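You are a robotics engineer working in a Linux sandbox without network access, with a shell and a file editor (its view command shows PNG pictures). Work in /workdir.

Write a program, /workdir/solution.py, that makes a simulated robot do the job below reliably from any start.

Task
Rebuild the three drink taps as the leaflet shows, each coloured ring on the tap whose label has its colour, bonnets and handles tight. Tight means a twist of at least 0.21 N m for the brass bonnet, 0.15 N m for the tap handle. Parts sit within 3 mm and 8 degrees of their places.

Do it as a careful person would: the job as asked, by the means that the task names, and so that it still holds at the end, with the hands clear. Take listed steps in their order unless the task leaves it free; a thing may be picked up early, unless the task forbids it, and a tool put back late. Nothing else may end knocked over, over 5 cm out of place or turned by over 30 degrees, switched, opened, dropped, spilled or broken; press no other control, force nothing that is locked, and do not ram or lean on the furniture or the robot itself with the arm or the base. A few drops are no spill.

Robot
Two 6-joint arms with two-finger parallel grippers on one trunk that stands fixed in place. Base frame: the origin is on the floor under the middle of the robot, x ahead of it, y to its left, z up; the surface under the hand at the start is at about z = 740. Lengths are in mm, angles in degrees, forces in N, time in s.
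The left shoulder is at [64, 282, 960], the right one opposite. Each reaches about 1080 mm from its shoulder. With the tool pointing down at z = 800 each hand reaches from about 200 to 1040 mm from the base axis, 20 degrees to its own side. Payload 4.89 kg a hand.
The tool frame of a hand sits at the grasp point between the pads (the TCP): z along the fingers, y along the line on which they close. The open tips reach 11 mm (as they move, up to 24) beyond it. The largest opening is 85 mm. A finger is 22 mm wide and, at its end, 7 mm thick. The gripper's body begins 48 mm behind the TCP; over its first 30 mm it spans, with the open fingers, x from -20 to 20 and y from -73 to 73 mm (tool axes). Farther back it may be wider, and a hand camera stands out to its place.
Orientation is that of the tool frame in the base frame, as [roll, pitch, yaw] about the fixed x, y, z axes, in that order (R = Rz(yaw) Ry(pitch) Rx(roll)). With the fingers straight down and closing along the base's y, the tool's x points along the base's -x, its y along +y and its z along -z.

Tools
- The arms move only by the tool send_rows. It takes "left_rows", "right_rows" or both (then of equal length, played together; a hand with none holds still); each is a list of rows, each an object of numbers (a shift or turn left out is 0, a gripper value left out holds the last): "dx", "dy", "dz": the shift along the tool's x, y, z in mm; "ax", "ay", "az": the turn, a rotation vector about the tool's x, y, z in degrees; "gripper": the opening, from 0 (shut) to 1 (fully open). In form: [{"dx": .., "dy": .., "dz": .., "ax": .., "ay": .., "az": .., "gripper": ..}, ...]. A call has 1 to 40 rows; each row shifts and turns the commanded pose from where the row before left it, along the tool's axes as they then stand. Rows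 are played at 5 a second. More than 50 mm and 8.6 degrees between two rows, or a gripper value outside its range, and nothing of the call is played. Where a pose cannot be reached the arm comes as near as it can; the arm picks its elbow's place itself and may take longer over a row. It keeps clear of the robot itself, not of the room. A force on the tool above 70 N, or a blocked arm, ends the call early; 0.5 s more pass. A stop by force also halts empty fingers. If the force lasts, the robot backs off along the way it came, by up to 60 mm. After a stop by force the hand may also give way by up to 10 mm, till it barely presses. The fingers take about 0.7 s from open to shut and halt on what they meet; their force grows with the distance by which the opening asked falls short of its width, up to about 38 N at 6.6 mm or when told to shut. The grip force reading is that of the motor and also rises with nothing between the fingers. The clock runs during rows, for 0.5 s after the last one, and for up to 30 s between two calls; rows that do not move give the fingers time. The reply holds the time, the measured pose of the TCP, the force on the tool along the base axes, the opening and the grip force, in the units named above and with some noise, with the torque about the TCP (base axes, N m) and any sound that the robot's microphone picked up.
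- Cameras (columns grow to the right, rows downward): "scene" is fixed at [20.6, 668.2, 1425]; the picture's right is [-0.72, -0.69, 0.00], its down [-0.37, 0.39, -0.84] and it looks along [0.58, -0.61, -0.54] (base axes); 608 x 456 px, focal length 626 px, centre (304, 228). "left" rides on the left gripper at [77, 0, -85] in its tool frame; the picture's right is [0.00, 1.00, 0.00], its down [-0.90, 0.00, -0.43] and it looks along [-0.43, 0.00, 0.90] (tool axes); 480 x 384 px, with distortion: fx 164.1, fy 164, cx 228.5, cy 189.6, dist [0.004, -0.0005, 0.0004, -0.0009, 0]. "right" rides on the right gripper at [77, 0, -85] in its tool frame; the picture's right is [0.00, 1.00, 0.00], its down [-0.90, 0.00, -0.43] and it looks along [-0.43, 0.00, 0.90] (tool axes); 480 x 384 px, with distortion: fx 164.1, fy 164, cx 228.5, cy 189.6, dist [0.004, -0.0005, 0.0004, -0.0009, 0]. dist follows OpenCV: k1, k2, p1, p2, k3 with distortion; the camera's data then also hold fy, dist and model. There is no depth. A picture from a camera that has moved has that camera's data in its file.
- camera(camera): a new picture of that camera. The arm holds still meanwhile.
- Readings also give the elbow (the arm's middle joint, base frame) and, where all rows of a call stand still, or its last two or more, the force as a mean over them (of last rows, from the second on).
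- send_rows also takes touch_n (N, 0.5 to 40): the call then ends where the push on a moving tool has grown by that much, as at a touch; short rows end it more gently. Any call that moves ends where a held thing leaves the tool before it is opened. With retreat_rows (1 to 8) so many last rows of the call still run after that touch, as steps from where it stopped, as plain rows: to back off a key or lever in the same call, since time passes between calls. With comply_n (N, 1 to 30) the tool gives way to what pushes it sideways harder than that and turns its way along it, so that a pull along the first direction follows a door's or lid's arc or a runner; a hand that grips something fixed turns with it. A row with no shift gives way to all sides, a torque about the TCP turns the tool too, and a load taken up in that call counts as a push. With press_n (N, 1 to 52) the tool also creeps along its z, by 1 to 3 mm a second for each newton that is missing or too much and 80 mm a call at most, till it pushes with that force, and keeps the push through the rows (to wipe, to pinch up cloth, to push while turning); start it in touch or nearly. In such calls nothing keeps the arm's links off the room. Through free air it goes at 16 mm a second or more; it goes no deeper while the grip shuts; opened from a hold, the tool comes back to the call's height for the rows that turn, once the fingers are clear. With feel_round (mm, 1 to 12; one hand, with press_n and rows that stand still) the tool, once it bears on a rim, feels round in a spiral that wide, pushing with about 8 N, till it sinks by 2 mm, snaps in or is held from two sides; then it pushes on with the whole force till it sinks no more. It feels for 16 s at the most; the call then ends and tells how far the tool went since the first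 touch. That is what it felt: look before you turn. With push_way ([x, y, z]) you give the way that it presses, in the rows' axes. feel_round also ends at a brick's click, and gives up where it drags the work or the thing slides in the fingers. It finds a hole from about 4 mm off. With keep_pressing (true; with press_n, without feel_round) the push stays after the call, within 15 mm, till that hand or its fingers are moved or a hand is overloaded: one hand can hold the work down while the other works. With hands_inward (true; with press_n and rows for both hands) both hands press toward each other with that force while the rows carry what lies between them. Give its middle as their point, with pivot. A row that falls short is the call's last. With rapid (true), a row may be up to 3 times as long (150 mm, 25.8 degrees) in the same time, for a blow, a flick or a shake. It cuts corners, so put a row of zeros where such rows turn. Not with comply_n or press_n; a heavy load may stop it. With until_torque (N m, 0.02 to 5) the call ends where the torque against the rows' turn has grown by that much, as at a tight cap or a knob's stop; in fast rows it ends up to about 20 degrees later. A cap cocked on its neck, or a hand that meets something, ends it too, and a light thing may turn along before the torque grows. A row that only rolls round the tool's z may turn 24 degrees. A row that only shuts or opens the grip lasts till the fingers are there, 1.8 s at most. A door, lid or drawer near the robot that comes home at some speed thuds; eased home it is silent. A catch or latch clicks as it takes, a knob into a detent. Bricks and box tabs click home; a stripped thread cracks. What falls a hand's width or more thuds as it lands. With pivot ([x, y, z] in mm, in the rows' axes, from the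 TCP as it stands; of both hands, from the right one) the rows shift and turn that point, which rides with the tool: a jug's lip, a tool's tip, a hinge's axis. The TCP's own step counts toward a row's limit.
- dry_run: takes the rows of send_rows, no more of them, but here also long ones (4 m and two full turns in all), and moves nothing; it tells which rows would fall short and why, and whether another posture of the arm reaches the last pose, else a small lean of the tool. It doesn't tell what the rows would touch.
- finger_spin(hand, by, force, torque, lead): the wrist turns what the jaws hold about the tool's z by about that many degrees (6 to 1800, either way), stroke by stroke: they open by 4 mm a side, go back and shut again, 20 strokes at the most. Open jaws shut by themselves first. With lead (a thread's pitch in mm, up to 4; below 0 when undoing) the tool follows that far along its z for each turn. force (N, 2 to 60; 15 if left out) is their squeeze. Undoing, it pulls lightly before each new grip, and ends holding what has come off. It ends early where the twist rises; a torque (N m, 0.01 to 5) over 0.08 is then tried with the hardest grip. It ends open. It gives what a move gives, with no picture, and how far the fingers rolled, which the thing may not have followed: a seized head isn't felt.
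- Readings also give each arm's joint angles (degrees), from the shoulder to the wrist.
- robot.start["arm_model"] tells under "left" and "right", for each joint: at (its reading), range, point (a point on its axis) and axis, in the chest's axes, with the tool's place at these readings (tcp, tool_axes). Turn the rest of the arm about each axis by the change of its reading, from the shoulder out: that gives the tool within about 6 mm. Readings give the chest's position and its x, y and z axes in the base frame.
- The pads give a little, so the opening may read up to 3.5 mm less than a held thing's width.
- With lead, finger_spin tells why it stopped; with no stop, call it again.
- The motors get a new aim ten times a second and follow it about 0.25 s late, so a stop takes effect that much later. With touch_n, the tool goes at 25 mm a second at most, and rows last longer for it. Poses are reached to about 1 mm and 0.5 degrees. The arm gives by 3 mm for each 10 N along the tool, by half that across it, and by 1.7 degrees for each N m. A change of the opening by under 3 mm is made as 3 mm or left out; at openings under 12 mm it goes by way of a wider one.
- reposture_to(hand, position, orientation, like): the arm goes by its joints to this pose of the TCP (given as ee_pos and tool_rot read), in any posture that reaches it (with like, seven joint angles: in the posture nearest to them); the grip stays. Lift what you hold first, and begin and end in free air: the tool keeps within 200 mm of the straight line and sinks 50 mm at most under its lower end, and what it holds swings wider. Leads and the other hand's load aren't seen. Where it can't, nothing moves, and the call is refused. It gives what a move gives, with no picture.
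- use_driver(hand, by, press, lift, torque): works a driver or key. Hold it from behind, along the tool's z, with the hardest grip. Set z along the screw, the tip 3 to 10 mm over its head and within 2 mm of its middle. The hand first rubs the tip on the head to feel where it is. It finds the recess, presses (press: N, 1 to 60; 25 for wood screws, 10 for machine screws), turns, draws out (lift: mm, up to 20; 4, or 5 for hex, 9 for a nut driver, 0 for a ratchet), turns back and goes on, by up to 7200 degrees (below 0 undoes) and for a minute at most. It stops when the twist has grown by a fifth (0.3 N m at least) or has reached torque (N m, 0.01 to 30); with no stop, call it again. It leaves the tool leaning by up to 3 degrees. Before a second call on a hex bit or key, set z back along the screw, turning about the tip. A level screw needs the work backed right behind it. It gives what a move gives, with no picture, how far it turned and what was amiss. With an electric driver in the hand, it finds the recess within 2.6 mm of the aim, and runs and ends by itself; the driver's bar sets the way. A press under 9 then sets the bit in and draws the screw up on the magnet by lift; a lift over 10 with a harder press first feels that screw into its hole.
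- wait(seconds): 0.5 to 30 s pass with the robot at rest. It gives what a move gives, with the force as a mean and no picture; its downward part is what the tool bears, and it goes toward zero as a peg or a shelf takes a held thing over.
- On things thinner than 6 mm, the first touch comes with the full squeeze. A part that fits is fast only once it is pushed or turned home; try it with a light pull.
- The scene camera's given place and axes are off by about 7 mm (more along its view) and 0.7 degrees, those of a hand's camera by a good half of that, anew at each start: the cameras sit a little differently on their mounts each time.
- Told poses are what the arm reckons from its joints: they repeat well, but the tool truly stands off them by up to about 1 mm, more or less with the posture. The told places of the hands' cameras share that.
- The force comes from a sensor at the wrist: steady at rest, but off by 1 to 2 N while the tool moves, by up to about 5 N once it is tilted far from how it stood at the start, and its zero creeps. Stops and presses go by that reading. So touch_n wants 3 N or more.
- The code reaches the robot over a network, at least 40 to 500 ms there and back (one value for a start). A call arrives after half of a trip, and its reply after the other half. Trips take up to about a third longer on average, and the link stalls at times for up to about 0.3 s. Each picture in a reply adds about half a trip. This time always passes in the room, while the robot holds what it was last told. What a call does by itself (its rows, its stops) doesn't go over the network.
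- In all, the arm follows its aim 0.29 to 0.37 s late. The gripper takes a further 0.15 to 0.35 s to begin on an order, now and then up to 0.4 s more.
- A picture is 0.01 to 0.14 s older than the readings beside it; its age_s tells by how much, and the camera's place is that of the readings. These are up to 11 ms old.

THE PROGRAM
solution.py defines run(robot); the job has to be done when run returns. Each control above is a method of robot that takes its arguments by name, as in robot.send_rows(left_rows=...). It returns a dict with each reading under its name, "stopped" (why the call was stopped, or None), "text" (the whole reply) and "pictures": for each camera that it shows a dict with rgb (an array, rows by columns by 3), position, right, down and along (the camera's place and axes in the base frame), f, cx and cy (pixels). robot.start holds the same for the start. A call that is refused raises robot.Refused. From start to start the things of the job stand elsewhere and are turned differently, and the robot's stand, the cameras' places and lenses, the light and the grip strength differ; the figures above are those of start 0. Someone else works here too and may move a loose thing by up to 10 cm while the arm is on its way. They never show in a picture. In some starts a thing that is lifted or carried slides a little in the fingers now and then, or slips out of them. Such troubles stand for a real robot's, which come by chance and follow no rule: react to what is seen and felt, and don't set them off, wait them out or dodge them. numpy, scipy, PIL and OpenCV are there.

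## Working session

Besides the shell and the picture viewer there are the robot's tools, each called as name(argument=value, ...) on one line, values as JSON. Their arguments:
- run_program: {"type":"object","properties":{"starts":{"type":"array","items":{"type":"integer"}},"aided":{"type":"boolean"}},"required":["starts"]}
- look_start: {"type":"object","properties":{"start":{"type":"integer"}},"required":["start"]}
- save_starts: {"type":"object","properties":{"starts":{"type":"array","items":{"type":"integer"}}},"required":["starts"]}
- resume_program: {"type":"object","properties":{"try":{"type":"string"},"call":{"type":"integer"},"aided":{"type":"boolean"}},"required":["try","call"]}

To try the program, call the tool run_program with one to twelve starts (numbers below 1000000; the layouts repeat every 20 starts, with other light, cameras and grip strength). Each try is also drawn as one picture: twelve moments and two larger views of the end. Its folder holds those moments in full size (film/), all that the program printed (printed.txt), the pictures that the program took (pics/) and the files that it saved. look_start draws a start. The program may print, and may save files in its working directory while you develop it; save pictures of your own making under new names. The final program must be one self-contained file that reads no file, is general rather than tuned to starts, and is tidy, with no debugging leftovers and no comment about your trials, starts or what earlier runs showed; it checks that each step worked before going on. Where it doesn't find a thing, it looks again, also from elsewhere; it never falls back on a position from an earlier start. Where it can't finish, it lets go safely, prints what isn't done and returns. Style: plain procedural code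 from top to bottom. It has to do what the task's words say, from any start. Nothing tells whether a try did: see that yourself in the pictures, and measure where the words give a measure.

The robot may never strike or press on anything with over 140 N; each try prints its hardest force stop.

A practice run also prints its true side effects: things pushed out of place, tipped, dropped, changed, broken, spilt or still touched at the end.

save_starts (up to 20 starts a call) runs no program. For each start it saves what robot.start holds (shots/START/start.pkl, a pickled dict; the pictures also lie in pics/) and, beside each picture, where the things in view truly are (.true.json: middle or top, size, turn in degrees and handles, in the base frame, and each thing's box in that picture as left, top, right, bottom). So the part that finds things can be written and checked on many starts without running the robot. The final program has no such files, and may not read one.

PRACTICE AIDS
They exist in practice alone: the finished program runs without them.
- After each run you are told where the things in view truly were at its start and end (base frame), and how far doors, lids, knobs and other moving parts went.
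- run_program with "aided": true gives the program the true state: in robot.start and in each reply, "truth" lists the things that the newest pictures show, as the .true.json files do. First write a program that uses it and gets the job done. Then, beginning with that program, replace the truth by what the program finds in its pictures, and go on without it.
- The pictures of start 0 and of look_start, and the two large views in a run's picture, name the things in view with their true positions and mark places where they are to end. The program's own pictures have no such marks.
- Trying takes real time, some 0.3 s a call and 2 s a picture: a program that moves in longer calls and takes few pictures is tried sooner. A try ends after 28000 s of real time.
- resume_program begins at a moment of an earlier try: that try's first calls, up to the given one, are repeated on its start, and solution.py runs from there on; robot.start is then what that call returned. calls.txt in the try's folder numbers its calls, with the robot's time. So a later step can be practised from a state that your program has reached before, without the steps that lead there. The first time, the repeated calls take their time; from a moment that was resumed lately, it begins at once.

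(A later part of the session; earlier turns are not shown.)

```bash
cd /workdir; sed -n 1,420p solution.py
```

```text
"""Rebuilds the three drink taps in the leaflet's order: levers, bushes, bonnets, coloured rings, handles.

Everything is found with the hand cameras. The left hand assembles; the right hand brings over far parts.
Lengths are in mm and angles in degrees. The pose of a thing on the table is (x, y, yaw).
"""
import itertools

import cv2
import numpy as np
from scipy.optimize import least_squares
from scipy.spatial.transform import Rotation as Rot

# The robot.
CAMERA_AT = np.array([76.87, 0.0, -85.0])
CAMERA_AXES = np.array([[0, -0.9028, -0.43], [1, 0, 0], [0, -0.43, 0.9028]])
WRIST_LIMIT, REACH = 170.0, 860.0
PARK = {'left': (420, 520, 1100), 'right': (300, -690, 1100)}

# The table: its height, the middle and half size of the mapped part, and the views (x, y, yaw) that cover it.
TABLE = 740.0
AREA, MAP_STEP = ((680.0, 50.0), (440.0, 620.0)), 5.0
PARTS_LEFT_LIMIT = 500.0
VIEWS = {'left': ((520, 320, 0), (760, 320, 0), (780, 60, 0), (690, -140, -25), (490, -250, -20), (520, 30, 0)),
         'right': ((520, -330, 0), (760, -330, 0), (800, -100, 15))}
VIEW_Z, SIGHT = 1030.0, 620.0

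# The tap head, the rack and the leaflet, each in its own frame, and the boxes that the hand keeps clear of.
TAP_X = (-90.0, 0.0, 90.0)
NECK_Z, NECK_RADII = 852.0, (11.05, 6.8)
LABEL_Y, LABEL_Z, LABEL_HALF = -47.1, 752.2, (36.9, 11.9)
RACK_Z, RACK_HALF = 762.0, (55.0, 85.0)
RACK_X, RACK_Y = {'lever': 30.0, 'handle': -30.0}, (-60.0, 0.0, 60.0)
LEAFLET_HALF, LEAFLET_LEAN = 210.0, 0.6
BLOCKS = (('head', (-146, -62, 730), (146, 101, 753)), ('head', (-146, 38, 730), (146, 101, 847)),
          ('head', (-106, -52, 730), (106, 40, 815)), ('head', (-107, -17, 730), (107, 40, 895)),
          ('rack', (-56, -86, 730), (56, 86, 763)), ('rack', (24, -66, 730), (36, 66, 810)),
          ('rack', (-46, -76, 730), (-14, 76, 858)), ('leaflet', (0, -225, 730), (200, 225, 1010)))

# The loose parts: height and radius, their tones against wood, and how well they have to match in a picture.
SHAPES, HOLE_RADIUS = {'bush': (8.0, 10.5), 'ring': (14.0, 12.0), 'bonnet': (21.0, 15.4)}, 4.5
COLOURS = ('blue', 'red', 'yellow')
SHOWS_AS = {'bush': ('white',), 'bonnet': ('yellow', 'white'), 'ring': COLOURS}
HUES = {'red': (0.98, -0.03, -0.2), 'blue': (-0.62, -0.74, -0.26), 'yellow': (-0.2, 0.95, 0.25), 'white': (-0.58, -0.68, 0.45)}
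TONE_WEIGHT = np.array([2.0, 1.2, 1.0])
GOOD_MATCH, PLAIN_FACE = 0.6, {'bush': 0.04, 'ring': 0.04, 'bonnet': 0.28}

# For each kind: its width in the jaws, the opening for it, and the TCP's height when taking it, when carrying it,
# over the tap and when it has gone down as far as it goes without turning.
HOLD = {'lever': dict(width=7.9, opening=30, take=812, carry=975, hover=925, seat=895),
        'bush': dict(width=20.8, opening=40, take=765, carry=945, hover=924, seat=877.5),
        'bonnet': dict(width=30.4, opening=47, take=766, carry=945, hover=924, seat=876.4),
        'ring': dict(width=24.0, opening=42, take=766, carry=945, hover=925, seat=890.4),
        'handle': dict(width=28.3, opening=48, take=848, carry=1070, hover=985, seat=967)}
LOW_CARRY = 30.0
# Where the right hand likes to turn a fallen part over, and its lean before and after.
TIP_AT, TIP_FROM, TIP_TO = (500.0, -280.0), -12.0, 68.0
# For each thread: the TCP's height for turning it, its least length in degrees, and the twists (N m) that are
# safely tight and that are aimed for.
THREAD = {'bonnet': dict(hold=871, turn=720, enough=0.27, firm=0.38),
          'handle': dict(hold=962, turn=1080, enough=0.24, firm=0.32)}

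io = {}     # the robot and its latest reply
arms = {}   # for each hand: its commanded pose, its camera's mount and what it holds
world = {}  # what has been found and done so far


# Moving the arms

def turn_z(angle):
    return Rot.from_euler('z', angle, degrees=True)


def turn_y(angle):
    return Rot.from_euler('y', angle, degrees=True)


def direction(angle):
    return turn_z(angle).apply((1, 0, 0))[:2]


def wrap(angle):
    return (angle + 180.0) % 360.0 - 180.0


def tool_rotation(yaw, lean=None):
    lean = Rot.identity() if lean is None else lean
    return turn_z(yaw) * lean * turn_y(180)


def heading(hand, p):
    """Azimuth of the arm's plane when the tool hangs straight down at p."""
    d = np.asarray(p[:2]) - arms[hand]['base']
    return np.degrees(np.arctan2(d[1], d[0]) + np.arcsin(np.clip(arms[hand]['aside'] / np.hypot(*d), -1, 1)))


def measured(hand):
    reply = io['reply']
    return np.array(reply[hand + '_ee_pos'], float), Rot.from_euler('xyz', reply[hand + '_tool_rot'], degrees=True)


def set_belief(hand, p, rotation):
    """Notes the commanded pose, with its yaw counted as the wrist joint stands."""
    joints = io['reply'][hand + '_joint angles']
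    near = (joints[6] - joints[0]) * (1 if hand == 'left' else -1)
    flat = rotation * turn_y(180)
    z, w = flat.as_quat()[2:]
    yaw = near + wrap(np.degrees(2 * np.arctan2(z, w)) - near)
    arms[hand].update(p=np.array(p, float), yaw=yaw, lean=turn_z(-yaw) * flat)


def begin(robot):
    """Sets up the records. In world, 'parts' are the loose parts, 'blanks' the spots that proved empty, 'fallen' the kinds
    that may lie wrongly, 'safe' the height clear of everything, and 'lever' and 'handle' count those fitted."""
    io.update(robot=robot, reply=robot.start)
    world.clear()
    world.update(parts=[], blanks=[], fallen=set(), safe=935, lever=0, handle=0, zero=0.0, working='right')
    for hand in ('left', 'right'):
        model = robot.start['arm_model'][hand]
        base = np.array(model['point'][0][:2])
        aside = -np.dot(np.array(model['tcp'][:2]) - base, model['axis'][1][:2])
        arms[hand] = dict(base=base, aside=aside, mount=np.zeros(6), offsets=[], held=None)
        set_belief(hand, *measured(hand))


def send(hand, rows, **options):
    for i in range(0, len(rows), 40):
        io['reply'] = io['robot'].send_rows(**{hand + '_rows': rows[i:i + 40]}, **options)
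        if io['reply']['stopped']:
            break
    return io['reply']


def reading(hand, name):
    return io['reply'][hand + '_' + name]


def move(hand, p, yaw=None, lean=None, opening=None, step=45.0, settle=False, **options):
    """Straight move of the TCP; returns why it was stopped, or None."""
    arm = arms[hand]
    p = np.array(p, float)
    lean = Rot.identity() if lean is None else lean
    yaw = arm['yaw'] if yaw is None else yaw
    middle = heading(hand, p)
    if abs(yaw - middle) > WRIST_LIMIT + 3:
        yaw = middle + np.clip(wrap(yaw - middle), -WRIST_LIMIT, WRIST_LIMIT)
    tip = (arm['lean'].inv() * lean).as_rotvec()
    angle = abs(yaw - arm['yaw']) + np.degrees(np.linalg.norm(tip))
    count = max(1, int(np.ceil(np.linalg.norm(p - arm['p']) / step)), int(np.ceil(angle / (8 if options else 18))))
    if angle / count > 8:
        options['rapid'] = True
    rows, before = [], tool_rotation(arm['yaw'], arm['lean'])
    for k in range(1, count + 1):
        now = tool_rotation(arm['yaw'] + (yaw - arm['yaw']) * k / count, arm['lean'] * Rot.from_rotvec(tip * k / count))
        values = np.r_[before.inv().apply((p - arm['p']) / count), (before.inv() * now).as_rotvec(degrees=True)]
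        rows.append(dict(zip(('dx', 'dy', 'dz', 'ax', 'ay', 'az'), map(float, values))))
        before = now
    if opening is not None:
        rows[0]['gripper'] = opening / 85.0
    stopped = send(hand, rows + [{}] * (3 if settle else 0), **options)['stopped']
    q, rotation = measured(hand)
    aim = tool_rotation(yaw, lean)
    if stopped and 'line' in stopped:
        along = (p - arm['p']) / np.linalg.norm(p - arm['p'])
        set_belief(hand, arm['p'] + along * np.dot(q - arm['p'], along), aim)
    elif stopped or np.linalg.norm(q - p) > 12:
        set_belief(hand, q, rotation)
    elif settle:
        set_belief(hand, p + 0.6 * (q - p), aim * Rot.from_rotvec(0.6 * (aim.inv() * rotation).as_rotvec()))
    else:
        set_belief(hand, p, aim)
    return stopped


def grip(hand, opening):
    send(hand, [{'gripper': opening / 85.0}])
    return reading(hand, 'width')


# Pictures and geometry

def picture(hand):
    """A picture of the hand's camera, its place given in the frame of the TCP readings.

    'tone' holds each pixel's redness, yellowness and lightness against the table's wood;
    'clear' marks the pixels that the fingers do not cover."""
    arm = arms[hand]
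    shot = io['robot'].camera(camera=hand)['pictures'][hand]
    axes = np.array([shot['right'], shot['down'], shot['along']]).T
    tcp = shot['position'] - axes @ CAMERA_AXES.T @ CAMERA_AT
    arm['offsets'].append(tcp - measured(hand)[0])
    offset = np.median(arm['offsets'], axis=0)
    smooth = cv2.GaussianBlur(shot['rgb'].astype(np.float32), (0, 0), 0.6)
    red, green, blue = np.moveaxis(smooth + 6, 2, 0)
    wooden = (green > 0.5 * red) & (green < 0.82 * red) & (blue < 0.75 * green) & (red > 70)
    if wooden.sum() > 8000 or 'wood' not in arm:
        arm['wood'] = np.median(smooth[wooden], axis=0)
    red, green, blue = np.moveaxis(np.log((smooth + 6) / (arm['wood'] + 6)), 2, 0)
    clear = np.zeros(red.shape, np.float32)
    clear[4:int(shot['cy']) + 14, 4:-4] = 1
    return dict(shot, hand=hand, axes=axes, position=shot['position'] - offset, tcp=tcp - offset, tool=axes @ CAMERA_AXES.T,
                smooth=smooth, light=arm['wood'][0], clear=clear,
                tone=np.dstack([red - green, (red + green) / 2 - blue, (red + green) / 2]).astype(np.float32))


def camera_pose(shot, mount=None):
    mount = arms[shot['hand']]['mount'] if mount is None else mount
    return shot['position'] + shot['axes'] @ mount[3:], shot['axes'] @ Rot.from_rotvec(mount[:3], degrees=True).as_matrix()


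def project(shot, points, mount=None):
    centre, axes = camera_pose(shot, mount)
    d = (np.asarray(points, float) - centre) @ axes
    depth = np.maximum(d[..., 2], 1.0)
    x, y = np.clip(d[..., 0] / depth, -3, 3), np.clip(d[..., 1] / depth, -3, 3)
    k1, k2, p1, p2, k3 = shot['dist']
    r = x * x + y * y
    s = 1 + r * (k1 + r * (k2 + r * k3))
    return np.stack([shot['cx'] + shot['f'] * (x * s + 2 * p1 * x * y + p2 * (r + 2 * x * x)),
                     shot['cy'] + shot['fy'] * (y * s + p1 * (r + 2 * y * y) + 2 * p2 * x * y)], -1)


def sample(image, uv):
    flat = np.asarray(uv, np.float32).reshape(len(uv), -1, 2)
    values = cv2.remap(image, flat[..., 0], flat[..., 1], cv2.INTER_LINEAR)
    return values.reshape(np.shape(uv)[:-1] + image.shape[2:])


def place(pose, points):
    """Points given in the frame (x, y, yaw) of a thing on the table, in the base frame."""
    c, s = np.cos(np.radians(pose[2])), np.sin(np.radians(pose[2]))
    return np.asarray(points, float) @ np.array([[c, s, 0], [-s, c, 0], [0, 0, 1]]) + [pose[0], pose[1], 0]


def local(pose, points):
    return place((0, 0, -pose[2]), np.asarray(points, float) - [pose[0], pose[1], 0])


def grid(centre, half, step, z):
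    x, y = (c + np.arange(-h, h + step / 2, step) for c, h in zip(centre, np.broadcast_to(half, 2)))
    return np.stack(np.broadcast_arrays(x[None, :], y[:, None], z), -1)


def circle(centre, radius, count=24):
    """Points of a level circle, each with its direction along the line."""
    a = np.arange(count) * 2 * np.pi / count
    out = np.c_[np.cos(a), np.sin(a), 0 * a]
    return np.stack([np.asarray(centre, float) + radius * out, np.c_[-out[:, 1], out[:, 0], 0 * a]], 1)


def rectangle(centre, half, spacing=7.0):
    points = []
    for along, side in itertools.product((0, 1), (-1, 1)):
        for s in np.arange(-half[along] + 4, half[along] - 3.9, spacing):
            points.append([np.array(centre, float) + np.eye(3)[along] * s + np.eye(3)[1 - along] * side * half[1 - along],
                           np.eye(3)[along]])
    return np.array(points)


def find_edges(shot, points, ahead, reach, mount=None):
    """Looks across an outline for the nearest strong edge; gives its pixels, the normals and which were found."""
    uv = project(shot, points, mount)
    along = project(shot, ahead, mount) - uv
    along /= np.linalg.norm(along, axis=1)[:, None] + 1e-9
    normal = np.c_[-along[:, 1], along[:, 0]]
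    t = np.arange(-reach - 1, reach + 1.01, 0.25)
    line = uv[:, None] + t[None, :, None] * normal[:, None]
    profile = sum(sample(shot['smooth'], line + k * along[:, None]) for k in (-0.7, 0, 0.7)) / 3
    slope, t = np.linalg.norm(profile[:, 4:] - profile[:, :-4], axis=2), t[2:-2]
    peak = np.zeros(slope.shape, bool)
    peak[:, 2:-2] = (slope[:, 2:-2] >= slope[:, 1:-3]) & (slope[:, 2:-2] >= slope[:, 3:-1])
    best = np.clip((slope * peak * np.exp(-0.5 * (t / (0.9 * reach)) ** 2)).argmax(1), 2, len(t) - 3)
    index = np.arange(len(best))
    before, top, after = (slope[index, best + k] for k in (-2, 0, 2))
    shift = t[best] + 0.5 * np.clip(0.5 * (before - after) / np.minimum(before - 2 * top + after, -1e-6), -1, 1)
    clear = sample(shot['clear'], uv) > 0.99
    return uv + shift[:, None] * normal, normal, clear & peak[index, best] & (top > 0.06 * shot['light']), clear


# Finding things in pictures

def ramp(value, low, high):
    return np.clip((value - low) / (high - low), 0, 1)


def looks(tone, what):
    """How much a tone looks like a material or colour, from 0 to 1."""
    red, yellow, light = np.moveaxis(tone, -1, 0)
    if what == 'wood':
        return ramp(abs(red + 0.03), 0.2, 0.13) * ramp(abs(yellow + 0.08), 0.4, 0.28) * ramp(light, -0.9, -0.7)
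    if what == 'red':
        return ramp(red, 0.08, 0.22)
    if what == 'blue':
        return ramp(red, -0.36, -0.44) * ramp(yellow, -0.75, -0.9)
    if what == 'yellow':
        return ramp(yellow, 0.12, 0.3) * ramp(red, 0.03, -0.02)
    grey = ramp(red, -0.15, -0.22) * ramp(yellow, -0.35, -0.5)
    return grey * (ramp(light, -0.15, -0.3) if what == 'dark' else ramp(light, -0.25, -0.05))


def layers(shots, z, *materials):
    """For each picture, a map of the table at height z: where the materials show, and where it sees at all."""
    spots = grid(*AREA, MAP_STEP, z)
    found, seen = [], []
    for shot in shots:
        uv = project(shot, spots)
        seen.append(sample(shot['clear'], uv))
        found.append(sum(sample(looks(shot['tone'], what), uv) for what in materials) * seen[-1])
    return np.array(found), np.array(seen)


def usual(shots, z, *materials):
    found, seen = layers(shots, z, *materials)
    return found.sum(0) / np.maximum(seen.sum(0), 1)


def best_pose(patches, yaws):
    """The pose at which rectangles (map, centres, half size) of a thing's own frame cover the most of their maps."""
    size = max(np.hypot(*(np.abs(centres).max(0) + half)) for _, centres, half in patches)
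    around = grid((0, 0), np.ceil(size / MAP_STEP) * MAP_STEP, MAP_STEP, 0)
    best = (-np.inf, None)
    for yaw in yaws:
        spots, score = local((0, 0, yaw), around)[..., :2], 0
        for layer, centres, half in patches:
            kernel = sum(ramp(abs(spots - centre) - half, MAP_STEP / 2, -MAP_STEP / 2).prod(-1) for centre in centres)
            score = score + cv2.filter2D(layer.astype(np.float32), -1, kernel / kernel.sum(), borderType=cv2.BORDER_CONSTANT)
        if score.max() > best[0]:
            row, column = np.unravel_index(score.argmax(), score.shape)
            best = (score.max(), np.r_[grid(*AREA, MAP_STEP, 0)[row, column, :2], yaw])
    return best


def rough_head(shots):
    labels, wood = usual(shots, LABEL_Z, *COLOURS), layers(shots, TABLE, 'wood')[0].max(0)
    steel = usual(shots, LABEL_Z, 'dark', 'white')
    score, pose = best_pose([(2 * labels, [(x, LABEL_Y) for x in TAP_X], LABEL_HALF),
                             (0.4 * wood, [(0, LABEL_Y - 30)], (140, 10)), (0.4 * steel, [(0, 0)], (140, 30))], range(0, 360, 3))
    return pose if score > 1.0 else None


def rough_rack(shots):
    dark, wood = usual(shots, RACK_Z, 'dark'), layers(shots, TABLE, 'wood')[0].max(0)
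    x, y = RACK_HALF
    score, pose = best_pose([(2 * dark, [(0, 0)], RACK_HALF), (0.5 * wood, [(-x - 20, 0), (x + 20, 0)], (12, y)),
                             (0.5 * wood, [(0, -y - 20), (0, y + 20)], (x, 12))], range(0, 180, 4))
    return pose if score > 2.2 else None


def rough_leaflet(shots):
    """Middle of the leaflet's lower edge; its x axis points to the back."""
    wood = layers(shots, TABLE, 'wood')[0].max(0)
    paper = usual(shots, TABLE, 'white') * (1 - wood)
    score, pose = best_pose([(paper, [(15, 0)], (15, LEAFLET_HALF)), (wood, [(-15, 0)], (15, LEAFLET_HALF)),
                             (0.5 * wood, [(15, -LEAFLET_HALF - 30), (15, LEAFLET_HALF + 30)], (15, 30))], range(-30, 31, 2))
    return pose if score > 1.5 else None


def fit_outline(shots, pose, outline, reaches, calibrate=(), within=0.6):
    """Lays an outline on the pictures' edges. Gives its pose, the share of it that fits and the camera's mount,
    of which the entries named in calibrate are fitted along."""
    mount, calibrate = arms[shots[0]['hand']]['mount'].copy(), list(calibrate)
    values = np.r_[pose, mount[calibrate]]
    for reach in reaches:
        points, ahead = place(values, outline[:, 0]), place(values, outline[:, 0] + 0.1 * outline[:, 1])
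        edges = [find_edges(shot, points, ahead, reach, mount) for shot in shots]
        if sum(found.sum() for _, _, found, _ in edges) < 8:
            return np.array(pose, float), 0.0, mount
        start = values

        def misses(v):
            mount[calibrate] = v[3:]
            spots = place(v, outline[:, 0])
            return np.concatenate([((project(shot, spots, mount) - uv) * normal).sum(1)[found]
                                   for shot, (uv, normal, found, _) in zip(shots, edges)] + [0.01 * (v - start)])

        values = least_squares(misses, start, loss='cauchy', f_scale=0.15 * reach, xtol=1e-5).x
    close = (abs(misses(values)[:-len(values)]) < within).sum()
    return values[:3], close / max(sum(clear.sum() for _, _, _, clear in edges), 1), mount


def head_outline(necks):
    lines = [rectangle((x, LABEL_Y, LABEL_Z), LABEL_HALF) for x in TAP_X]
    return np.concatenate(lines + [circle((x, 0, NECK_Z), r) for x in TAP_X for r in NECK_RADII if necks])


def clearance(points):
    """Distance of each point from the head, the rack and the leaflet; below zero inside them."""
    points = np.asarray(points, float)
    room = np.full(points.shape[:-1], np.inf)
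    for name, low, high in BLOCKS:
        if name in world:
            spots = local(world[name], points)
            if name == 'leaflet':
                spots[..., 0] = 0.8 * (spots[..., 0] - LEAFLET_LEAN * (spots[..., 2] - TABLE))
            beyond = np.maximum(np.array(low) - spots, spots - np.array(high))
            room = np.minimum(room, np.linalg.norm(np.maximum(beyond, 0), axis=-1) + np.minimum(beyond.max(-1), 0))
    return room


def in_sight(shot, point, margin):
    centre = camera_pose(shot)[0]
    rim = project(shot, circle(point, 16, 8)[:, 0])
    return sample(shot['clear'], rim).min() > 0.99 and clearance(np.linspace(point, centre, 60)).min() > margin


def colour_of(tone):
    return max(HUES, key=lambda name: np.dot(tone * TONE_WEIGHT, HUES[name]))


def kind_of(shape, colour):
    return colour + ' ring' if shape == 'ring' else shape


def part_match(shot, near, shape, span):
    """Best place within span for a round top with a hole: its score, its middle and the top's tone."""
    height, radius = SHAPES[shape]
    spots = grid(near[:2], span, span / 9, near[2] + height).reshape(-1, 1, 3)
    hole, inner, outer, beyond = (sample(shot['tone'], project(shot, spots + circle((0, 0, 0), r, 16)[:, 0]))
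                                  for r in (2, 7, radius - 2.2, radius + 2.5))
    top = (inner + outer).mean(1) / 2
    rim = np.minimum(np.linalg.norm((outer - beyond) * TONE_WEIGHT, axis=2), 0.6).mean(1)
```

run_program(starts=[300,301,302,303,304,305,306,307,308,309,310,311])

```text
start 300: the program ran to its end; ended at 1035 s after 513 calls; force stops 0; side effects: none; picture: runs/036_start300/film.png
truly, at the start (base frame, mm): tap head middle [653.0, 103.0, 796.0], turned -86.0 degrees; tap lever middle [584.0, 330.0, 777.0], turned -81.0 degrees; nylon bush middle [580.0, -323.0, 744.0], turned -110.0 degrees; blue ring middle [441.0, 145.0, 747.0], turned 56.0 degrees; tap lever middle [643.0, 340.0, 777.0], turned -81.0 degrees; nylon bush middle [714.0, -236.0, 744.0], turned 24.0 degrees; red ring middle [688.0, -85.0, 747.0], turned -43.0 degrees; tap lever middle [703.0, 349.0, 777.0], turned -81.0 degrees; nylon bush middle [530.0, 78.0, 744.0], turned -54.0 degrees; yellow ring middle [598.0, -109.0, 747.0], turned 36.0 degrees; brass bonnet middle [529.0, -66.0, 750.0], turned -173.0 degrees; tap handle middle [575.0, 389.0, 810.0], turned 99.0 degrees; brass bonnet middle [720.0, -292.0, 750.0], turned 48.0 degrees; tap handle middle [634.0, 399.0, 810.0], turned 99.0 degrees; brass bonnet middle [542.0, -137.0, 750.0], turned -3.0 degrees; tap handle middle [693.0, 409.0, 810.0], turned 99.0 degrees
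truly, at the end (base frame, mm): tap head middle [652.0, 103.0, 796.0], turned -86.0 degrees; blue ring middle [626.0, 192.0, 872.0], turned 54.0 degrees; red ring middle [631.0, 102.0, 872.0], turned -125.0 degrees; yellow ring middle [637.0, 12.0, 872.0], turned 26.0 degrees; brass bonnet middle [627.0, 192.0, 854.0], turned 177.0 degrees; tap handle middle [626.0, 192.0, 925.0], turned -22.0 degrees; brass bonnet middle [638.0, 12.0, 854.0], turned 52.0 degrees; tap handle middle [632.0, 102.0, 925.0], turned -33.0 degrees; brass bonnet middle [632.0, 102.0, 854.0], turned -6.0 degrees; tap handle middle [637.0, 12.0, 925.0], turned -42.0 degrees; drying rack middle [639.0, 369.0, 758.0], turned -81.0 degrees

start 301: the program ran to its end; ended at 1056 s after 566 calls; force stops 0; side effects: none; picture: runs/036_start301/film.png
truly, at the start (base frame, mm): tap head middle [584.0, 62.0, 796.0], turned -13.0 degrees; tap lever middle [675.0, 244.0, 777.0], turned -74.0 degrees; nylon bush middle [823.0, 7.0, 744.0], turned 172.0 degrees; blue ring middle [594.0, -376.0, 747.0], turned -20.0 degrees; tap lever middle [732.0, 261.0, 777.0], turned -74.0 degrees; nylon bush middle [771.0, -279.0, 744.0], turned 47.0 degrees; red ring middle [557.0, -227.0, 747.0], turned -128.0 degrees; tap lever middle [790.0, 278.0, 777.0], turned -74.0 degrees; nylon bush middle [717.0, -239.0, 744.0], turned 24.0 degrees; yellow ring middle [584.0, -110.0, 747.0], turned 57.0 degrees; brass bonnet middle [501.0, -303.0, 750.0], turned -174.0 degrees; tap handle middle [658.0, 302.0, 810.0], turned 106.0 degrees; brass bonnet middle [721.0, -102.0, 750.0], turned 36.0 degrees; tap handle middle [716.0, 319.0, 810.0], turned 106.0 degrees; brass bonnet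 middle [805.0, -87.0, 750.0], turned 65.0 degrees; tap handle middle [773.0, 335.0, 810.0], turned 106.0 degrees
truly, at the end (base frame, mm): tap head middle [584.0, 62.0, 796.0], turned -13.0 degrees; blue ring middle [493.0, 62.0, 872.0], turned -16.0 degrees; red ring middle [580.0, 42.0, 872.0], turned -128.0 degrees; yellow ring middle [668.0, 23.0, 872.0], turned 59.0 degrees; brass bonnet middle [580.0, 43.0, 854.0], turned 177.0 degrees; tap handle middle [492.0, 63.0, 925.0], turned 33.0 degrees; brass bonnet middle [492.0, 63.0, 854.0], turned 38.0 degrees; tap handle middle [580.0, 43.0, 925.0], turned 46.0 degrees; brass bonnet middle [668.0, 23.0, 854.0], turned 56.0 degrees; tap handle middle [668.0, 23.0, 925.0], turned 36.0 degrees

start 302: the program ran to its end; ended at 1132 s after 571 calls; force stops 0; side effects: none; picture: runs/036_start302/film.png
truly, at the start (base frame, mm): tap head middle [635.0, -20.0, 796.0], turned -78.0 degrees; tap lever middle [622.0, 332.0, 777.0], turned -122.0 degrees; nylon bush middle [473.0, 204.0, 744.0], turned -179.0 degrees; blue ring middle [479.0, 29.0, 747.0], turned 59.0 degrees; tap lever middle [673.0, 300.0, 777.0], turned -122.0 degrees; nylon bush middle [700.0, -319.0, 744.0], turned -59.0 degrees; red ring middle [523.0, -288.0, 747.0], turned 30.0 degrees; tap lever middle [724.0, 268.0, 777.0], turned -122.0 degrees; nylon bush middle [631.0, -259.0, 744.0], turned -102.0 degrees; yellow ring middle [735.0, -217.0, 747.0], turned 78.0 degrees; brass bonnet middle [377.0, -8.0, 750.0], turned -176.0 degrees; tap handle middle [655.0, 383.0, 810.0], turned 58.0 degrees; brass bonnet middle [478.0, -129.0, 750.0], turned 6.0 degrees; tap handle middle [705.0, 351.0, 810.0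], turned 58.0 degrees; brass bonnet middle [379.0, -89.0, 750.0], turned 178.0 degrees; tap handle middle [756.0, 319.0, 810.0], turned 58.0 degrees
truly, at the end (base frame, mm): tap head middle [634.0, -21.0, 796.0], turned -78.0 degrees; blue ring middle [594.0, 62.0, 872.0], turned 67.0 degrees; red ring middle [614.0, -25.0, 872.0], turned 29.0 degrees; yellow ring middle [633.0, -113.0, 872.0], turned 81.0 degrees; brass bonnet middle [595.0, 63.0, 854.0], turned 178.0 degrees; tap handle middle [594.0, 62.0, 925.0], turned -28.0 degrees; brass bonnet middle [634.0, -113.0, 854.0], turned -2.0 degrees; tap handle middle [614.0, -25.0, 925.0], turned -20.0 degrees; brass bonnet middle [614.0, -25.0, 854.0], turned 173.0 degrees; tap handle middle [633.0, -113.0, 925.0], turned -18.0 degrees

start 303: the program ran to its end; ended at 1114 s after 583 calls; force stops 0; side effects: none; picture: runs/036_start303/film.png
truly, at the start (base frame, mm): tap head middle [493.0, -48.0, 796.0], turned -175.0 degrees; tap lever middle [624.0, 250.0, 777.0], turned -73.0 degrees; nylon bush middle [674.0, 39.0, 744.0], turned 163.0 degrees; blue ring middle [640.0, -283.0, 747.0], turned 84.0 degrees; tap lever middle [681.0, 268.0, 777.0], turned -73.0 degrees; nylon bush middle [724.0, -2.0, 744.0], turned -68.0 degrees; red ring middle [568.0, -284.0, 747.0], turned -140.0 degrees; tap lever middle [739.0, 285.0, 777.0], turned -73.0 degrees; nylon bush middle [713.0, -178.0, 744.0], turned 53.0 degrees; yellow ring middle [690.0, -282.0, 747.0], turned 123.0 degrees; brass bonnet middle [600.0, -208.0, 750.0], turned -104.0 degrees; tap handle middle [606.0, 308.0, 810.0], turned 107.0 degrees; brass bonnet middle [652.0, -349.0, 750.0], turned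 -94.0 degrees; tap handle middle [664.0, 325.0, 810.0], turned 107.0 degrees; brass bonnet middle [465.0, -325.0, 750.0], turned 21.0 degrees; tap handle middle [721.0, 343.0, 810.0], turned 107.0 degrees
truly, at the end (base frame, mm): tap head middle [493.0, -48.0, 796.0], turned -174.0 degrees; blue ring middle [580.0, -19.0, 872.0], turned 29.0 degrees; red ring middle [491.0, -28.0, 872.0], turned -138.0 degrees; yellow ring middle [402.0, -36.0, 872.0], turned 124.0 degrees; brass bonnet middle [581.0, -19.0, 854.0], turned -61.0 degrees; tap handle middle [580.0, -19.0, 925.0], turned -120.0 degrees; brass bonnet middle [402.0, -37.0, 854.0], turned -100.0 degrees; tap handle middle [491.0, -28.0, 925.0], turned -122.0 degrees; brass bonnet middle [491.0, -28.0, 854.0], turned 10.0 degrees; tap handle middle [402.0, -37.0, 925.0], turned -121.0 degrees

start 304: the program ran to its end; ended at 553 s after 304 calls; force stops 0; side effects: none; picture: runs/036_start304/film.png
truly, at the start (base frame, mm): tap head middle [591.0, 26.0, 796.0], turned 79.0 degrees; tap lever middle [479.0, 277.0, 777.0], turned -112.0 degrees; nylon bush middle [447.0, 123.0, 744.0], turned -179.0 degrees; blue ring middle [639.0, -165.0, 747.0], turned 17.0 degrees; tap lever middle [534.0, 254.0, 777.0], turned -112.0 degrees; nylon bush middle [584.0, -257.0, 744.0], turned 81.0 degrees; red ring middle [431.0, -109.0, 747.0], turned -113.0 degrees; tap lever middle [590.0, 232.0, 777.0], turned -112.0 degrees; nylon bush middle [799.0, 73.0, 744.0], turned 88.0 degrees; yellow ring middle [701.0, -167.0, 747.0], turned 2.0 degrees; brass bonnet middle [360.0, -143.0, 750.0], turned 81.0 degrees; tap handle middle [502.0, 333.0, 810.0], turned 68.0 degrees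; brass bonnet middle [519.0, -229.0, 750.0], turned 150.0 degrees; tap handle middle [557.0, 310.0, 810.0], turned 68.0 degrees; brass bonnet middle [522.0, -287.0, 750.0], turned 151.0 degrees; tap handle middle [613.0, 287.0, 810.0], turned 68.0 degrees
truly, at the end (base frame, mm): tap head middle [591.0, 29.0, 796.0], turned 80.0 degrees; tap lever middle [595.0, -64.0, 861.0], turned -100.0 degrees; nylon bush middle [595.0, -64.0, 857.0], turned 53.0 degrees; blue ring middle [639.0, -165.0, 747.0], turned 17.0 degrees; tap lever middle [611.0, 25.0, 861.0], turned -100.0 degrees; red ring middle [431.0, -109.0, 747.0], turned -113.0 degrees; nylon bush middle [611.0, 25.0, 856.0], turned -16.0 degrees; yellow ring middle [701.0, -167.0, 747.0], turned 2.0 degrees; brass bonnet middle [360.0, -143.0, 750.0], turned 81.0 degrees; brass bonnet middle [519.0, -229.0, 750.0], turned 150.0 degrees; brass bonnet middle [522.0, -287.0, 750.0], turned 151.0 degrees; drying rack middle [545.0, 284.0, 758.0], turned -112.0 degrees
Stopped: no bush was found. Not done: bush on tap 3, bonnet on tap 1, bonnet on tap 2, bonnet on tap 3, ring on tap 1, ring on tap 2, ring on tap 3, handle on tap 1, handle on tap 2, handle on tap 3.

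start 305: the program ran to its end; ended at 964 s after 512 calls; force stops 0; side effects: none; picture: runs/036_start305/film.png
truly, at the start (base frame, mm): tap head middle [594.0, 61.0, 796.0], turned -92.0 degrees; tap lever middle [600.0, 312.0, 777.0], turned -88.0 degrees; nylon bush middle [374.0, 6.0, 744.0], turned -81.0 degrees; blue ring middle [394.0, -68.0, 747.0], turned 84.0 degrees; tap lever middle [660.0, 314.0, 777.0], turned -88.0 degrees; nylon bush middle [530.0, -136.0, 744.0], turned 149.0 degrees; red ring middle [620.0, -192.0, 747.0], turned 149.0 degrees; tap lever middle [720.0, 315.0, 777.0], turned -88.0 degrees; nylon bush middle [742.0, -15.0, 744.0], turned 49.0 degrees; yellow ring middle [727.0, -386.0, 747.0], turned 100.0 degrees; brass bonnet middle [384.0, -301.0, 750.0], turned 53.0 degrees; tap handle middle [598.0, 372.0, 810.0], turned 92.0 degrees; brass bonnet middle [441.0, 17.0, 750.0], turned -97.0 degrees; tap handle middle [658.0, 374.0, 810.0], turned 92.0 degrees; brass bonnet middle [722.0, -283.0, 750.0], turned -159.0 degrees; tap handle middle [718.0, 375.0, 810.0], turned 92.0 degrees
truly, at the end (base frame, mm): tap head middle [593.0, 61.0, 796.0], turned -92.0 degrees; blue ring middle [576.0, 152.0, 872.0], turned 92.0 degrees; red ring middle [573.0, 62.0, 872.0], turned 157.0 degrees; tap lever middle [570.0, -28.0, 861.0], turned -89.0 degrees; yellow ring middle [570.0, -28.0, 872.0], turned 110.0 degrees; brass bonnet middle [573.0, 62.0, 854.0], turned 28.0 degrees; tap handle middle [576.0, 152.0, 925.0], turned -26.0 degrees; brass bonnet middle [576.0, 152.0, 854.0], turned -96.0 degrees; tap handle middle [573.0, 62.0, 925.0], turned -51.0 degrees; brass bonnet middle [571.0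, -28.0, 854.0], turned -154.0 degrees; tap handle middle [570.0, -27.0, 925.0], turned -34.0 degrees; catch cup middle [515.0, 610.0, 769.0], turned -90.0 degrees; grind collar middle [595.0, 655.0, 755.0], turned 90.0 degrees

start 306: the program ran to its end; ended at 973 s after 534 calls; force stops 0; side effects: none; picture: runs/036_start306/film.png
truly, at the start (base frame, mm): tap head middle [647.0, -12.0, 796.0], turned -103.0 degrees; tap lever middle [562.0, 229.0, 777.0], turned -69.0 degrees; nylon bush middle [735.0, -216.0, 744.0], turned 95.0 degrees; blue ring middle [471.0, -267.0, 747.0], turned 113.0 degrees; tap lever middle [618.0, 250.0, 777.0], turned -69.0 degrees; nylon bush middle [389.0, -158.0, 744.0], turned -107.0 degrees; red ring middle [480.0, -72.0, 747.0], turned 61.0 degrees; tap lever middle [674.0, 272.0, 777.0], turned -69.0 degrees; nylon bush middle [451.0, -149.0, 744.0], turned 68.0 degrees; yellow ring middle [369.0, -99.0, 747.0], turned -131.0 degrees; brass bonnet middle [648.0, -307.0, 750.0], turned 37.0 degrees; tap handle middle [541.0, 285.0, 810.0], turned 111.0 degrees; brass bonnet middle [665.0, -396.0, 750.0], turned 110.0 degrees; tap handle middle [597.0, 306.0, 810.0], turned 111.0 degrees; brass bonnet middle [557.0, -296.0, 750.0], turned -68.0 degrees; tap handle middle [653.0, 328.0, 810.0], turned 111.0 degrees
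truly, at the end (base frame, mm): tap head middle [646.0, -12.0, 796.0], turned -103.0 degrees; blue ring middle [646.0, 80.0, 872.0], turned 122.0 degrees; red ring middle [627.0, -7.0, 872.0], turned 61.0 degrees; yellow ring middle [606.0, -95.0, 872.0], turned -124.0 degrees; brass bonnet middle [627.0, -8.0, 854.0], turned 28.0 degrees; tap handle middle [647.0, 80.0, 925.0], turned -59.0 degrees; brass bonnet middle [607.0, -95.0, 854.0], turned 114.0 degrees; tap handle middle [627.0, -7.0, 925.0], turned -49.0 degrees; brass bonnet middle [647.0, 80.0, 854.0], turned -65.0 degrees; tap handle middle [607.0, -95.0, 925.0], turned -54.0 degrees; catch cup middle [515.0, 560.0, 769.0], turned -90.0 degrees; grind collar middle [595.0, 605.0, 755.0], turned 90.0 degrees

start 307: the program ran to its end; ended at 948 s after 520 calls; force stops 0; side effects: none; picture: runs/036_start307/film.png
truly, at the start (base frame, mm): tap head middle [604.0, 55.0, 796.0], turned -72.0 degrees; tap lever middle [535.0, 331.0, 777.0], turned -109.0 degrees; nylon bush middle [673.0, -205.0, 744.0], turned 149.0 degrees; blue ring middle [594.0, -200.0, 747.0], turned 58.0 degrees; tap lever middle [592.0, 311.0, 777.0], turned -109.0 degrees; nylon bush middle [431.0, 48.0, 744.0], turned -125.0 degrees; red ring middle [726.0, -270.0, 747.0], turned -158.0 degrees; tap lever middle [649.0, 292.0, 777.0], turned -109.0 degrees; nylon bush middle [681.0, -149.0, 744.0], turned 110.0 degrees; yellow ring middle [534.0, -277.0, 747.0], turned -178.0 degrees; brass bonnet middle [397.0, -258.0, 750.0], turned 137.0 degrees; tap handle middle [555.0, 387.0, 810.0], turned 71.0 degrees; brass bonnet middle [478.0, -291.0, 750.0], turned 21.0 degrees; tap handle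 middle [611.0, 368.0, 810.0], turned 71.0 degrees; brass bonnet middle [537.0, -339.0, 750.0], turned -11.0 degrees; tap handle middle [668.0, 348.0, 810.0], turned 71.0 degrees
truly, at the end (base frame, mm): tap head middle [603.0, 55.0, 796.0], turned -73.0 degrees; blue ring middle [556.0, 135.0, 872.0], turned 69.0 degrees; red ring middle [583.0, 50.0, 872.0], turned -159.0 degrees; yellow ring middle [610.0, -36.0, 872.0], turned -180.0 degrees; brass bonnet middle [557.0, 135.0, 854.0], turned 137.0 degrees; tap handle middle [557.0, 135.0, 925.0], turned -14.0 degrees; brass bonnet middle [584.0, 49.0, 854.0], turned 10.0 degrees; tap handle middle [584.0, 50.0, 925.0], turned -21.0 degrees; brass bonnet middle [610.0, -36.0, 854.0], turned -22.0 degrees; tap handle middle [610.0, -37.0, 925.0], turned -19.0 degrees; grind collar middle [595.0, 655.0, 755.0], turned 90.0 degrees; drying rack middle [602.0, 339.0, 758.0], turned -109.0 degrees

start 308: the program ran to its end; ended at 941 s after 518 calls; force stops 0; side effects: none; picture: runs/036_start308/film.png
truly, at the start (base frame, mm): tap head middle [531.0, 35.0, 796.0], turned 12.0 degrees; tap lever middle [530.0, 274.0, 777.0], turned -115.0 degrees; nylon bush middle [715.0, -246.0, 744.0], turned -43.0 degrees; blue ring middle [533.0, -114.0, 747.0], turned 23.0 degrees; tap lever middle [585.0, 248.0, 777.0], turned -115.0 degrees; nylon bush middle [634.0, -253.0, 744.0], turned -90.0 degrees; red ring middle [641.0, -116.0, 747.0], turned -79.0 degrees; tap lever middle [639.0, 223.0, 777.0], turned -115.0 degrees; nylon bush middle [581.0, -153.0, 744.0], turned 118.0 degrees; yellow ring middle [613.0, -207.0, 747.0], turned -42.0 degrees; brass bonnet middle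 [488.0, -309.0, 750.0], turned -121.0 degrees; tap handle middle [556.0, 328.0, 810.0], turned 65.0 degrees; brass bonnet middle [650.0, -423.0, 750.0], turned 155.0 degrees; tap handle middle [610.0, 303.0, 810.0], turned 65.0 degrees; brass bonnet middle [434.0, -192.0, 750.0], turned 27.0 degrees; tap handle middle [664.0, 277.0, 810.0], turned 65.0 degrees
truly, at the end (base frame, mm): tap head middle [530.0, 34.0, 796.0], turned 12.0 degrees; blue ring middle [447.0, -4.0, 872.0], turned 25.0 degrees; red ring middle [534.0, 14.0, 872.0], turned -73.0 degrees; yellow ring middle [622.0, 33.0, 872.0], turned -40.0 degrees; brass bonnet middle [534.0, 14.0, 854.0], turned -121.0 degrees; tap handle middle [446.0, -5.0, 925.0], turned 63.0 degrees; brass bonnet middle [622.0, 33.0, 854.0], turned 144.0 degrees; tap handle middle [534.0, 15.0, 925.0], turned 60.0 degrees; brass bonnet middle [446.0, -5.0, 854.0], turned 20.0 degrees; tap handle middle [622.0, 33.0, 925.0], turned 70.0 degrees; catch cup middle [515.0, 560.0, 769.0], turned -90.0 degrees; thumb nut middle [515.0, 640.0, 747.0], turned 90.0 degrees; grind collar middle [595.0, 605.0, 755.0], turned 90.0 degrees; ring burr middle [590.0, 705.0, 754.0], turned -90.0 degrees

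start 309: the program ran to its end; ended at 193 s after 143 calls; force stops 0; side effects: none; picture: runs/036_start309/film.png
truly, at the start (base frame, mm): tap head middle [642.0, 84.0, 796.0], turned -100.0 degrees; tap lever middle [654.0, 315.0, 777.0], turned -90.0 degrees; nylon bush middle [615.0, -145.0, 744.0], turned -165.0 degrees; blue ring middle [479.0, -87.0, 747.0], turned -105.0 degrees; tap lever middle [714.0, 315.0, 777.0], turned -90.0 degrees; nylon bush middle [681.0, -239.0, 744.0], turned 140.0 degrees; red ring middle [676.0, -287.0, 747.0], turned 117.0 degrees; tap lever middle [774.0, 315.0, 777.0], turned -90.0 degrees; nylon bush middle [721.0, -136.0, 744.0], turned -78.0 degrees; yellow ring middle [481.0, -18.0, 747.0], turned 151.0 degrees; brass bonnet middle [430.0, 128.0, 750.0], turned -114.0 degrees; tap handle middle [654.0, 375.0, 810.0], turned 90.0 degrees; brass bonnet middle [525.0, -182.0, 750.0], turned -3.0 degrees; tap handle middle [714.0, 375.0, 810.0], turned 90.0 degrees; brass bonnet middle [396.0, 12.0, 750.0], turned -92.0 degrees; tap handle middle [774.0, 375.0, 810.0], turned 90.0 degrees
truly, at the end (base frame, mm): tap head middle [642.0, 84.0, 796.0], turned -100.0 degrees; tap lever middle [568.0, 163.0, 746.0], turned -22.0 degrees; tap lever middle [714.0, 315.0, 777.0], turned -90.0 degrees; red ring middle [676.0, -287.0, 747.0], turned 117.0 degrees; tap lever middle [774.0, 315.0, 777.0], turned -90.0 degrees; tap handle middle [654.0, 375.0, 810.0], turned 90.0 degrees; tap handle middle [714.0, 375.0, 810.0], turned 90.0 degrees; tap handle middle [774.0, 375.0, 810.0], turned 90.0 degrees
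Stopped: no lever could be taken from the rack. Not done: lever on tap 1, lever on tap 2, lever on tap 3, bush on tap 1, bush on tap 2, bush on tap 3, bonnet on tap 1, bonnet on tap 2, bonnet on tap 3, ring on tap 1, ring on tap 2, ring on tap 3, handle on tap 1, handle on tap 2, handle on tap 3.

start 310: the program ran to its end; ended at 1074 s after 517 calls; force stops 0; side effects: none; picture: runs/036_start310/film.png
truly, at the start (base frame, mm): tap head middle [670.0, 90.0, 796.0], turned -90.0 degrees; tap lever middle [664.0, 285.0, 777.0], turned -86.0 degrees; nylon bush middle [677.0, -97.0, 744.0], turned 70.0 degrees; blue ring middle [602.0, -319.0, 747.0], turned 172.0 degrees; tap lever middle [724.0, 289.0, 777.0], turned -86.0 degrees; red ring middle [545.0, -92.0, 747.0], turned 33.0 degrees; tap lever middle [784.0, 293.0, 777.0], turned -86.0 degrees; nylon bush middle [476.0, 33.0, 744.0], turned -161.0 degrees; yellow ring middle [450.0, 80.0, 747.0], turned -107.0 degrees; brass bonnet middle [538.0, -293.0, 750.0], turned 75.0 degrees; tap handle middle [660.0, 345.0, 810.0], turned 94.0 degrees; brass bonnet middle [561.0, -205.0, 750.0], turned 61.0 degrees; tap handle middle [720.0, 349.0, 810.0], turned 94.0 degrees; brass bonnet middle [720.0, -190.0, 750.0], turned -93.0 degrees; tap handle middle [780.0, 353.0, 810.0], turned 94.0 degrees; drying rack middle [722.0, 319.0, 758.0], turned -86.0 degrees
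truly, at the end (base frame, mm): tap head middle [669.0, 90.0, 796.0], turned -90.0 degrees; blue ring middle [648.0, 180.0, 872.0], turned 172.0 degrees; red ring middle [648.0, 90.0, 872.0], turned 34.0 degrees; yellow ring middle [648.0, -1.0, 872.0], turned -99.0 degrees; brass bonnet middle [649.0, 90.0, 854.0], turned 66.0 degrees; tap handle middle [648.0, 180.0, 925.0], turned -37.0 degrees; brass bonnet middle [648.0, 180.0, 854.0], turned 69.0 degrees; tap handle middle [648.0, 90.0, 925.0], turned -23.0 degrees; brass bonnet middle [649.0, 0.0, 854.0], turned -93.0 degrees; tap handle middle [649.0, 0.0, 925.0], turned -41.0 degrees

start 311: the program ran to its end; ended at 239 s after 160 calls; force stops 0; side effects: none; picture: runs/036_start311/film.png
truly, at the start (base frame, mm): tap head middle [733.0, 110.0, 796.0], turned -100.0 degrees; tap lever middle [617.0, 321.0, 777.0], turned -59.0 degrees; nylon bush middle [568.0, 230.0, 744.0], turned 70.0 degrees; blue ring middle [648.0, -146.0, 747.0], turned 60.0 degrees; tap lever middle [668.0, 353.0, 777.0], turned -59.0 degrees; nylon bush middle [702.0, -163.0, 744.0], turned 166.0 degrees; red ring middle [655.0, -202.0, 747.0], turned 133.0 degrees; tap lever middle [719.0, 384.0, 777.0], turned -59.0 degrees; nylon bush middle [529.0, -187.0, 744.0], turned 47.0 degrees; yellow ring middle [580.0, 10.0, 747.0], turned 114.0 degrees; brass bonnet middle [800.0, -89.0, 750.0], turned 113.0 degrees; tap handle middle [585.0, 372.0, 810.0], turned 121.0 degrees; brass bonnet middle [804.0, -246.0, 750.0], turned -109.0 degrees; tap handle middle [636.0, 404.0, 810.0], turned 121.0 degrees; brass bonnet middle [524.0, 29.0, 750.0], turned 34.0 degrees; tap handle middle [688.0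, 435.0, 810.0], turned 121.0 degrees
truly, at the end (base frame, mm): tap head middle [733.0, 110.0, 796.0], turned -100.0 degrees; tap lever middle [729.0, 201.0, 861.0], turned -100.0 degrees; nylon bush middle [568.0, 230.0, 744.0], turned 70.0 degrees; blue ring middle [648.0, -146.0, 747.0], turned 60.0 degrees; tap lever middle [722.0, -5.0, 758.0], turned -11.0 degrees; nylon bush middle [702.0, -163.0, 744.0], turned 166.0 degrees; red ring middle [655.0, -202.0, 747.0], turned 133.0 degrees; tap lever middle [719.0, 384.0, 777.0], turned -59.0 degrees; nylon bush middle [529.0, -187.0, 744.0], turned 47.0 degrees; yellow ring middle [580.0, 10.0, 747.0], turned 114.0 degrees; brass bonnet middle [800.0, -89.0, 750.0], turned 113.0 degrees; tap handle middle [585.0, 372.0, 810.0], turned 121.0 degrees; brass bonnet middle [804.0, -246.0, 750.0], turned -109.0 degrees; tap handle middle [636.0, 404.0, 810.0], turned 121.0 degrees; brass bonnet middle [524.0, 29.0, 750.0], turned 34.0 degrees; tap handle middle [688.0, 435.0, 810.0], turned 121.0 degrees
Stopped: no lever could be taken from the rack. Not done: lever on tap 2, lever on tap 3, bush on tap 1, bush on tap 2, bush on tap 3, bonnet on tap 1, bonnet on tap 2, bonnet on tap 3, ring on tap 1, ring on tap 2, ring on tap 3, handle on tap 1, handle on tap 2, handle on tap 3.
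```

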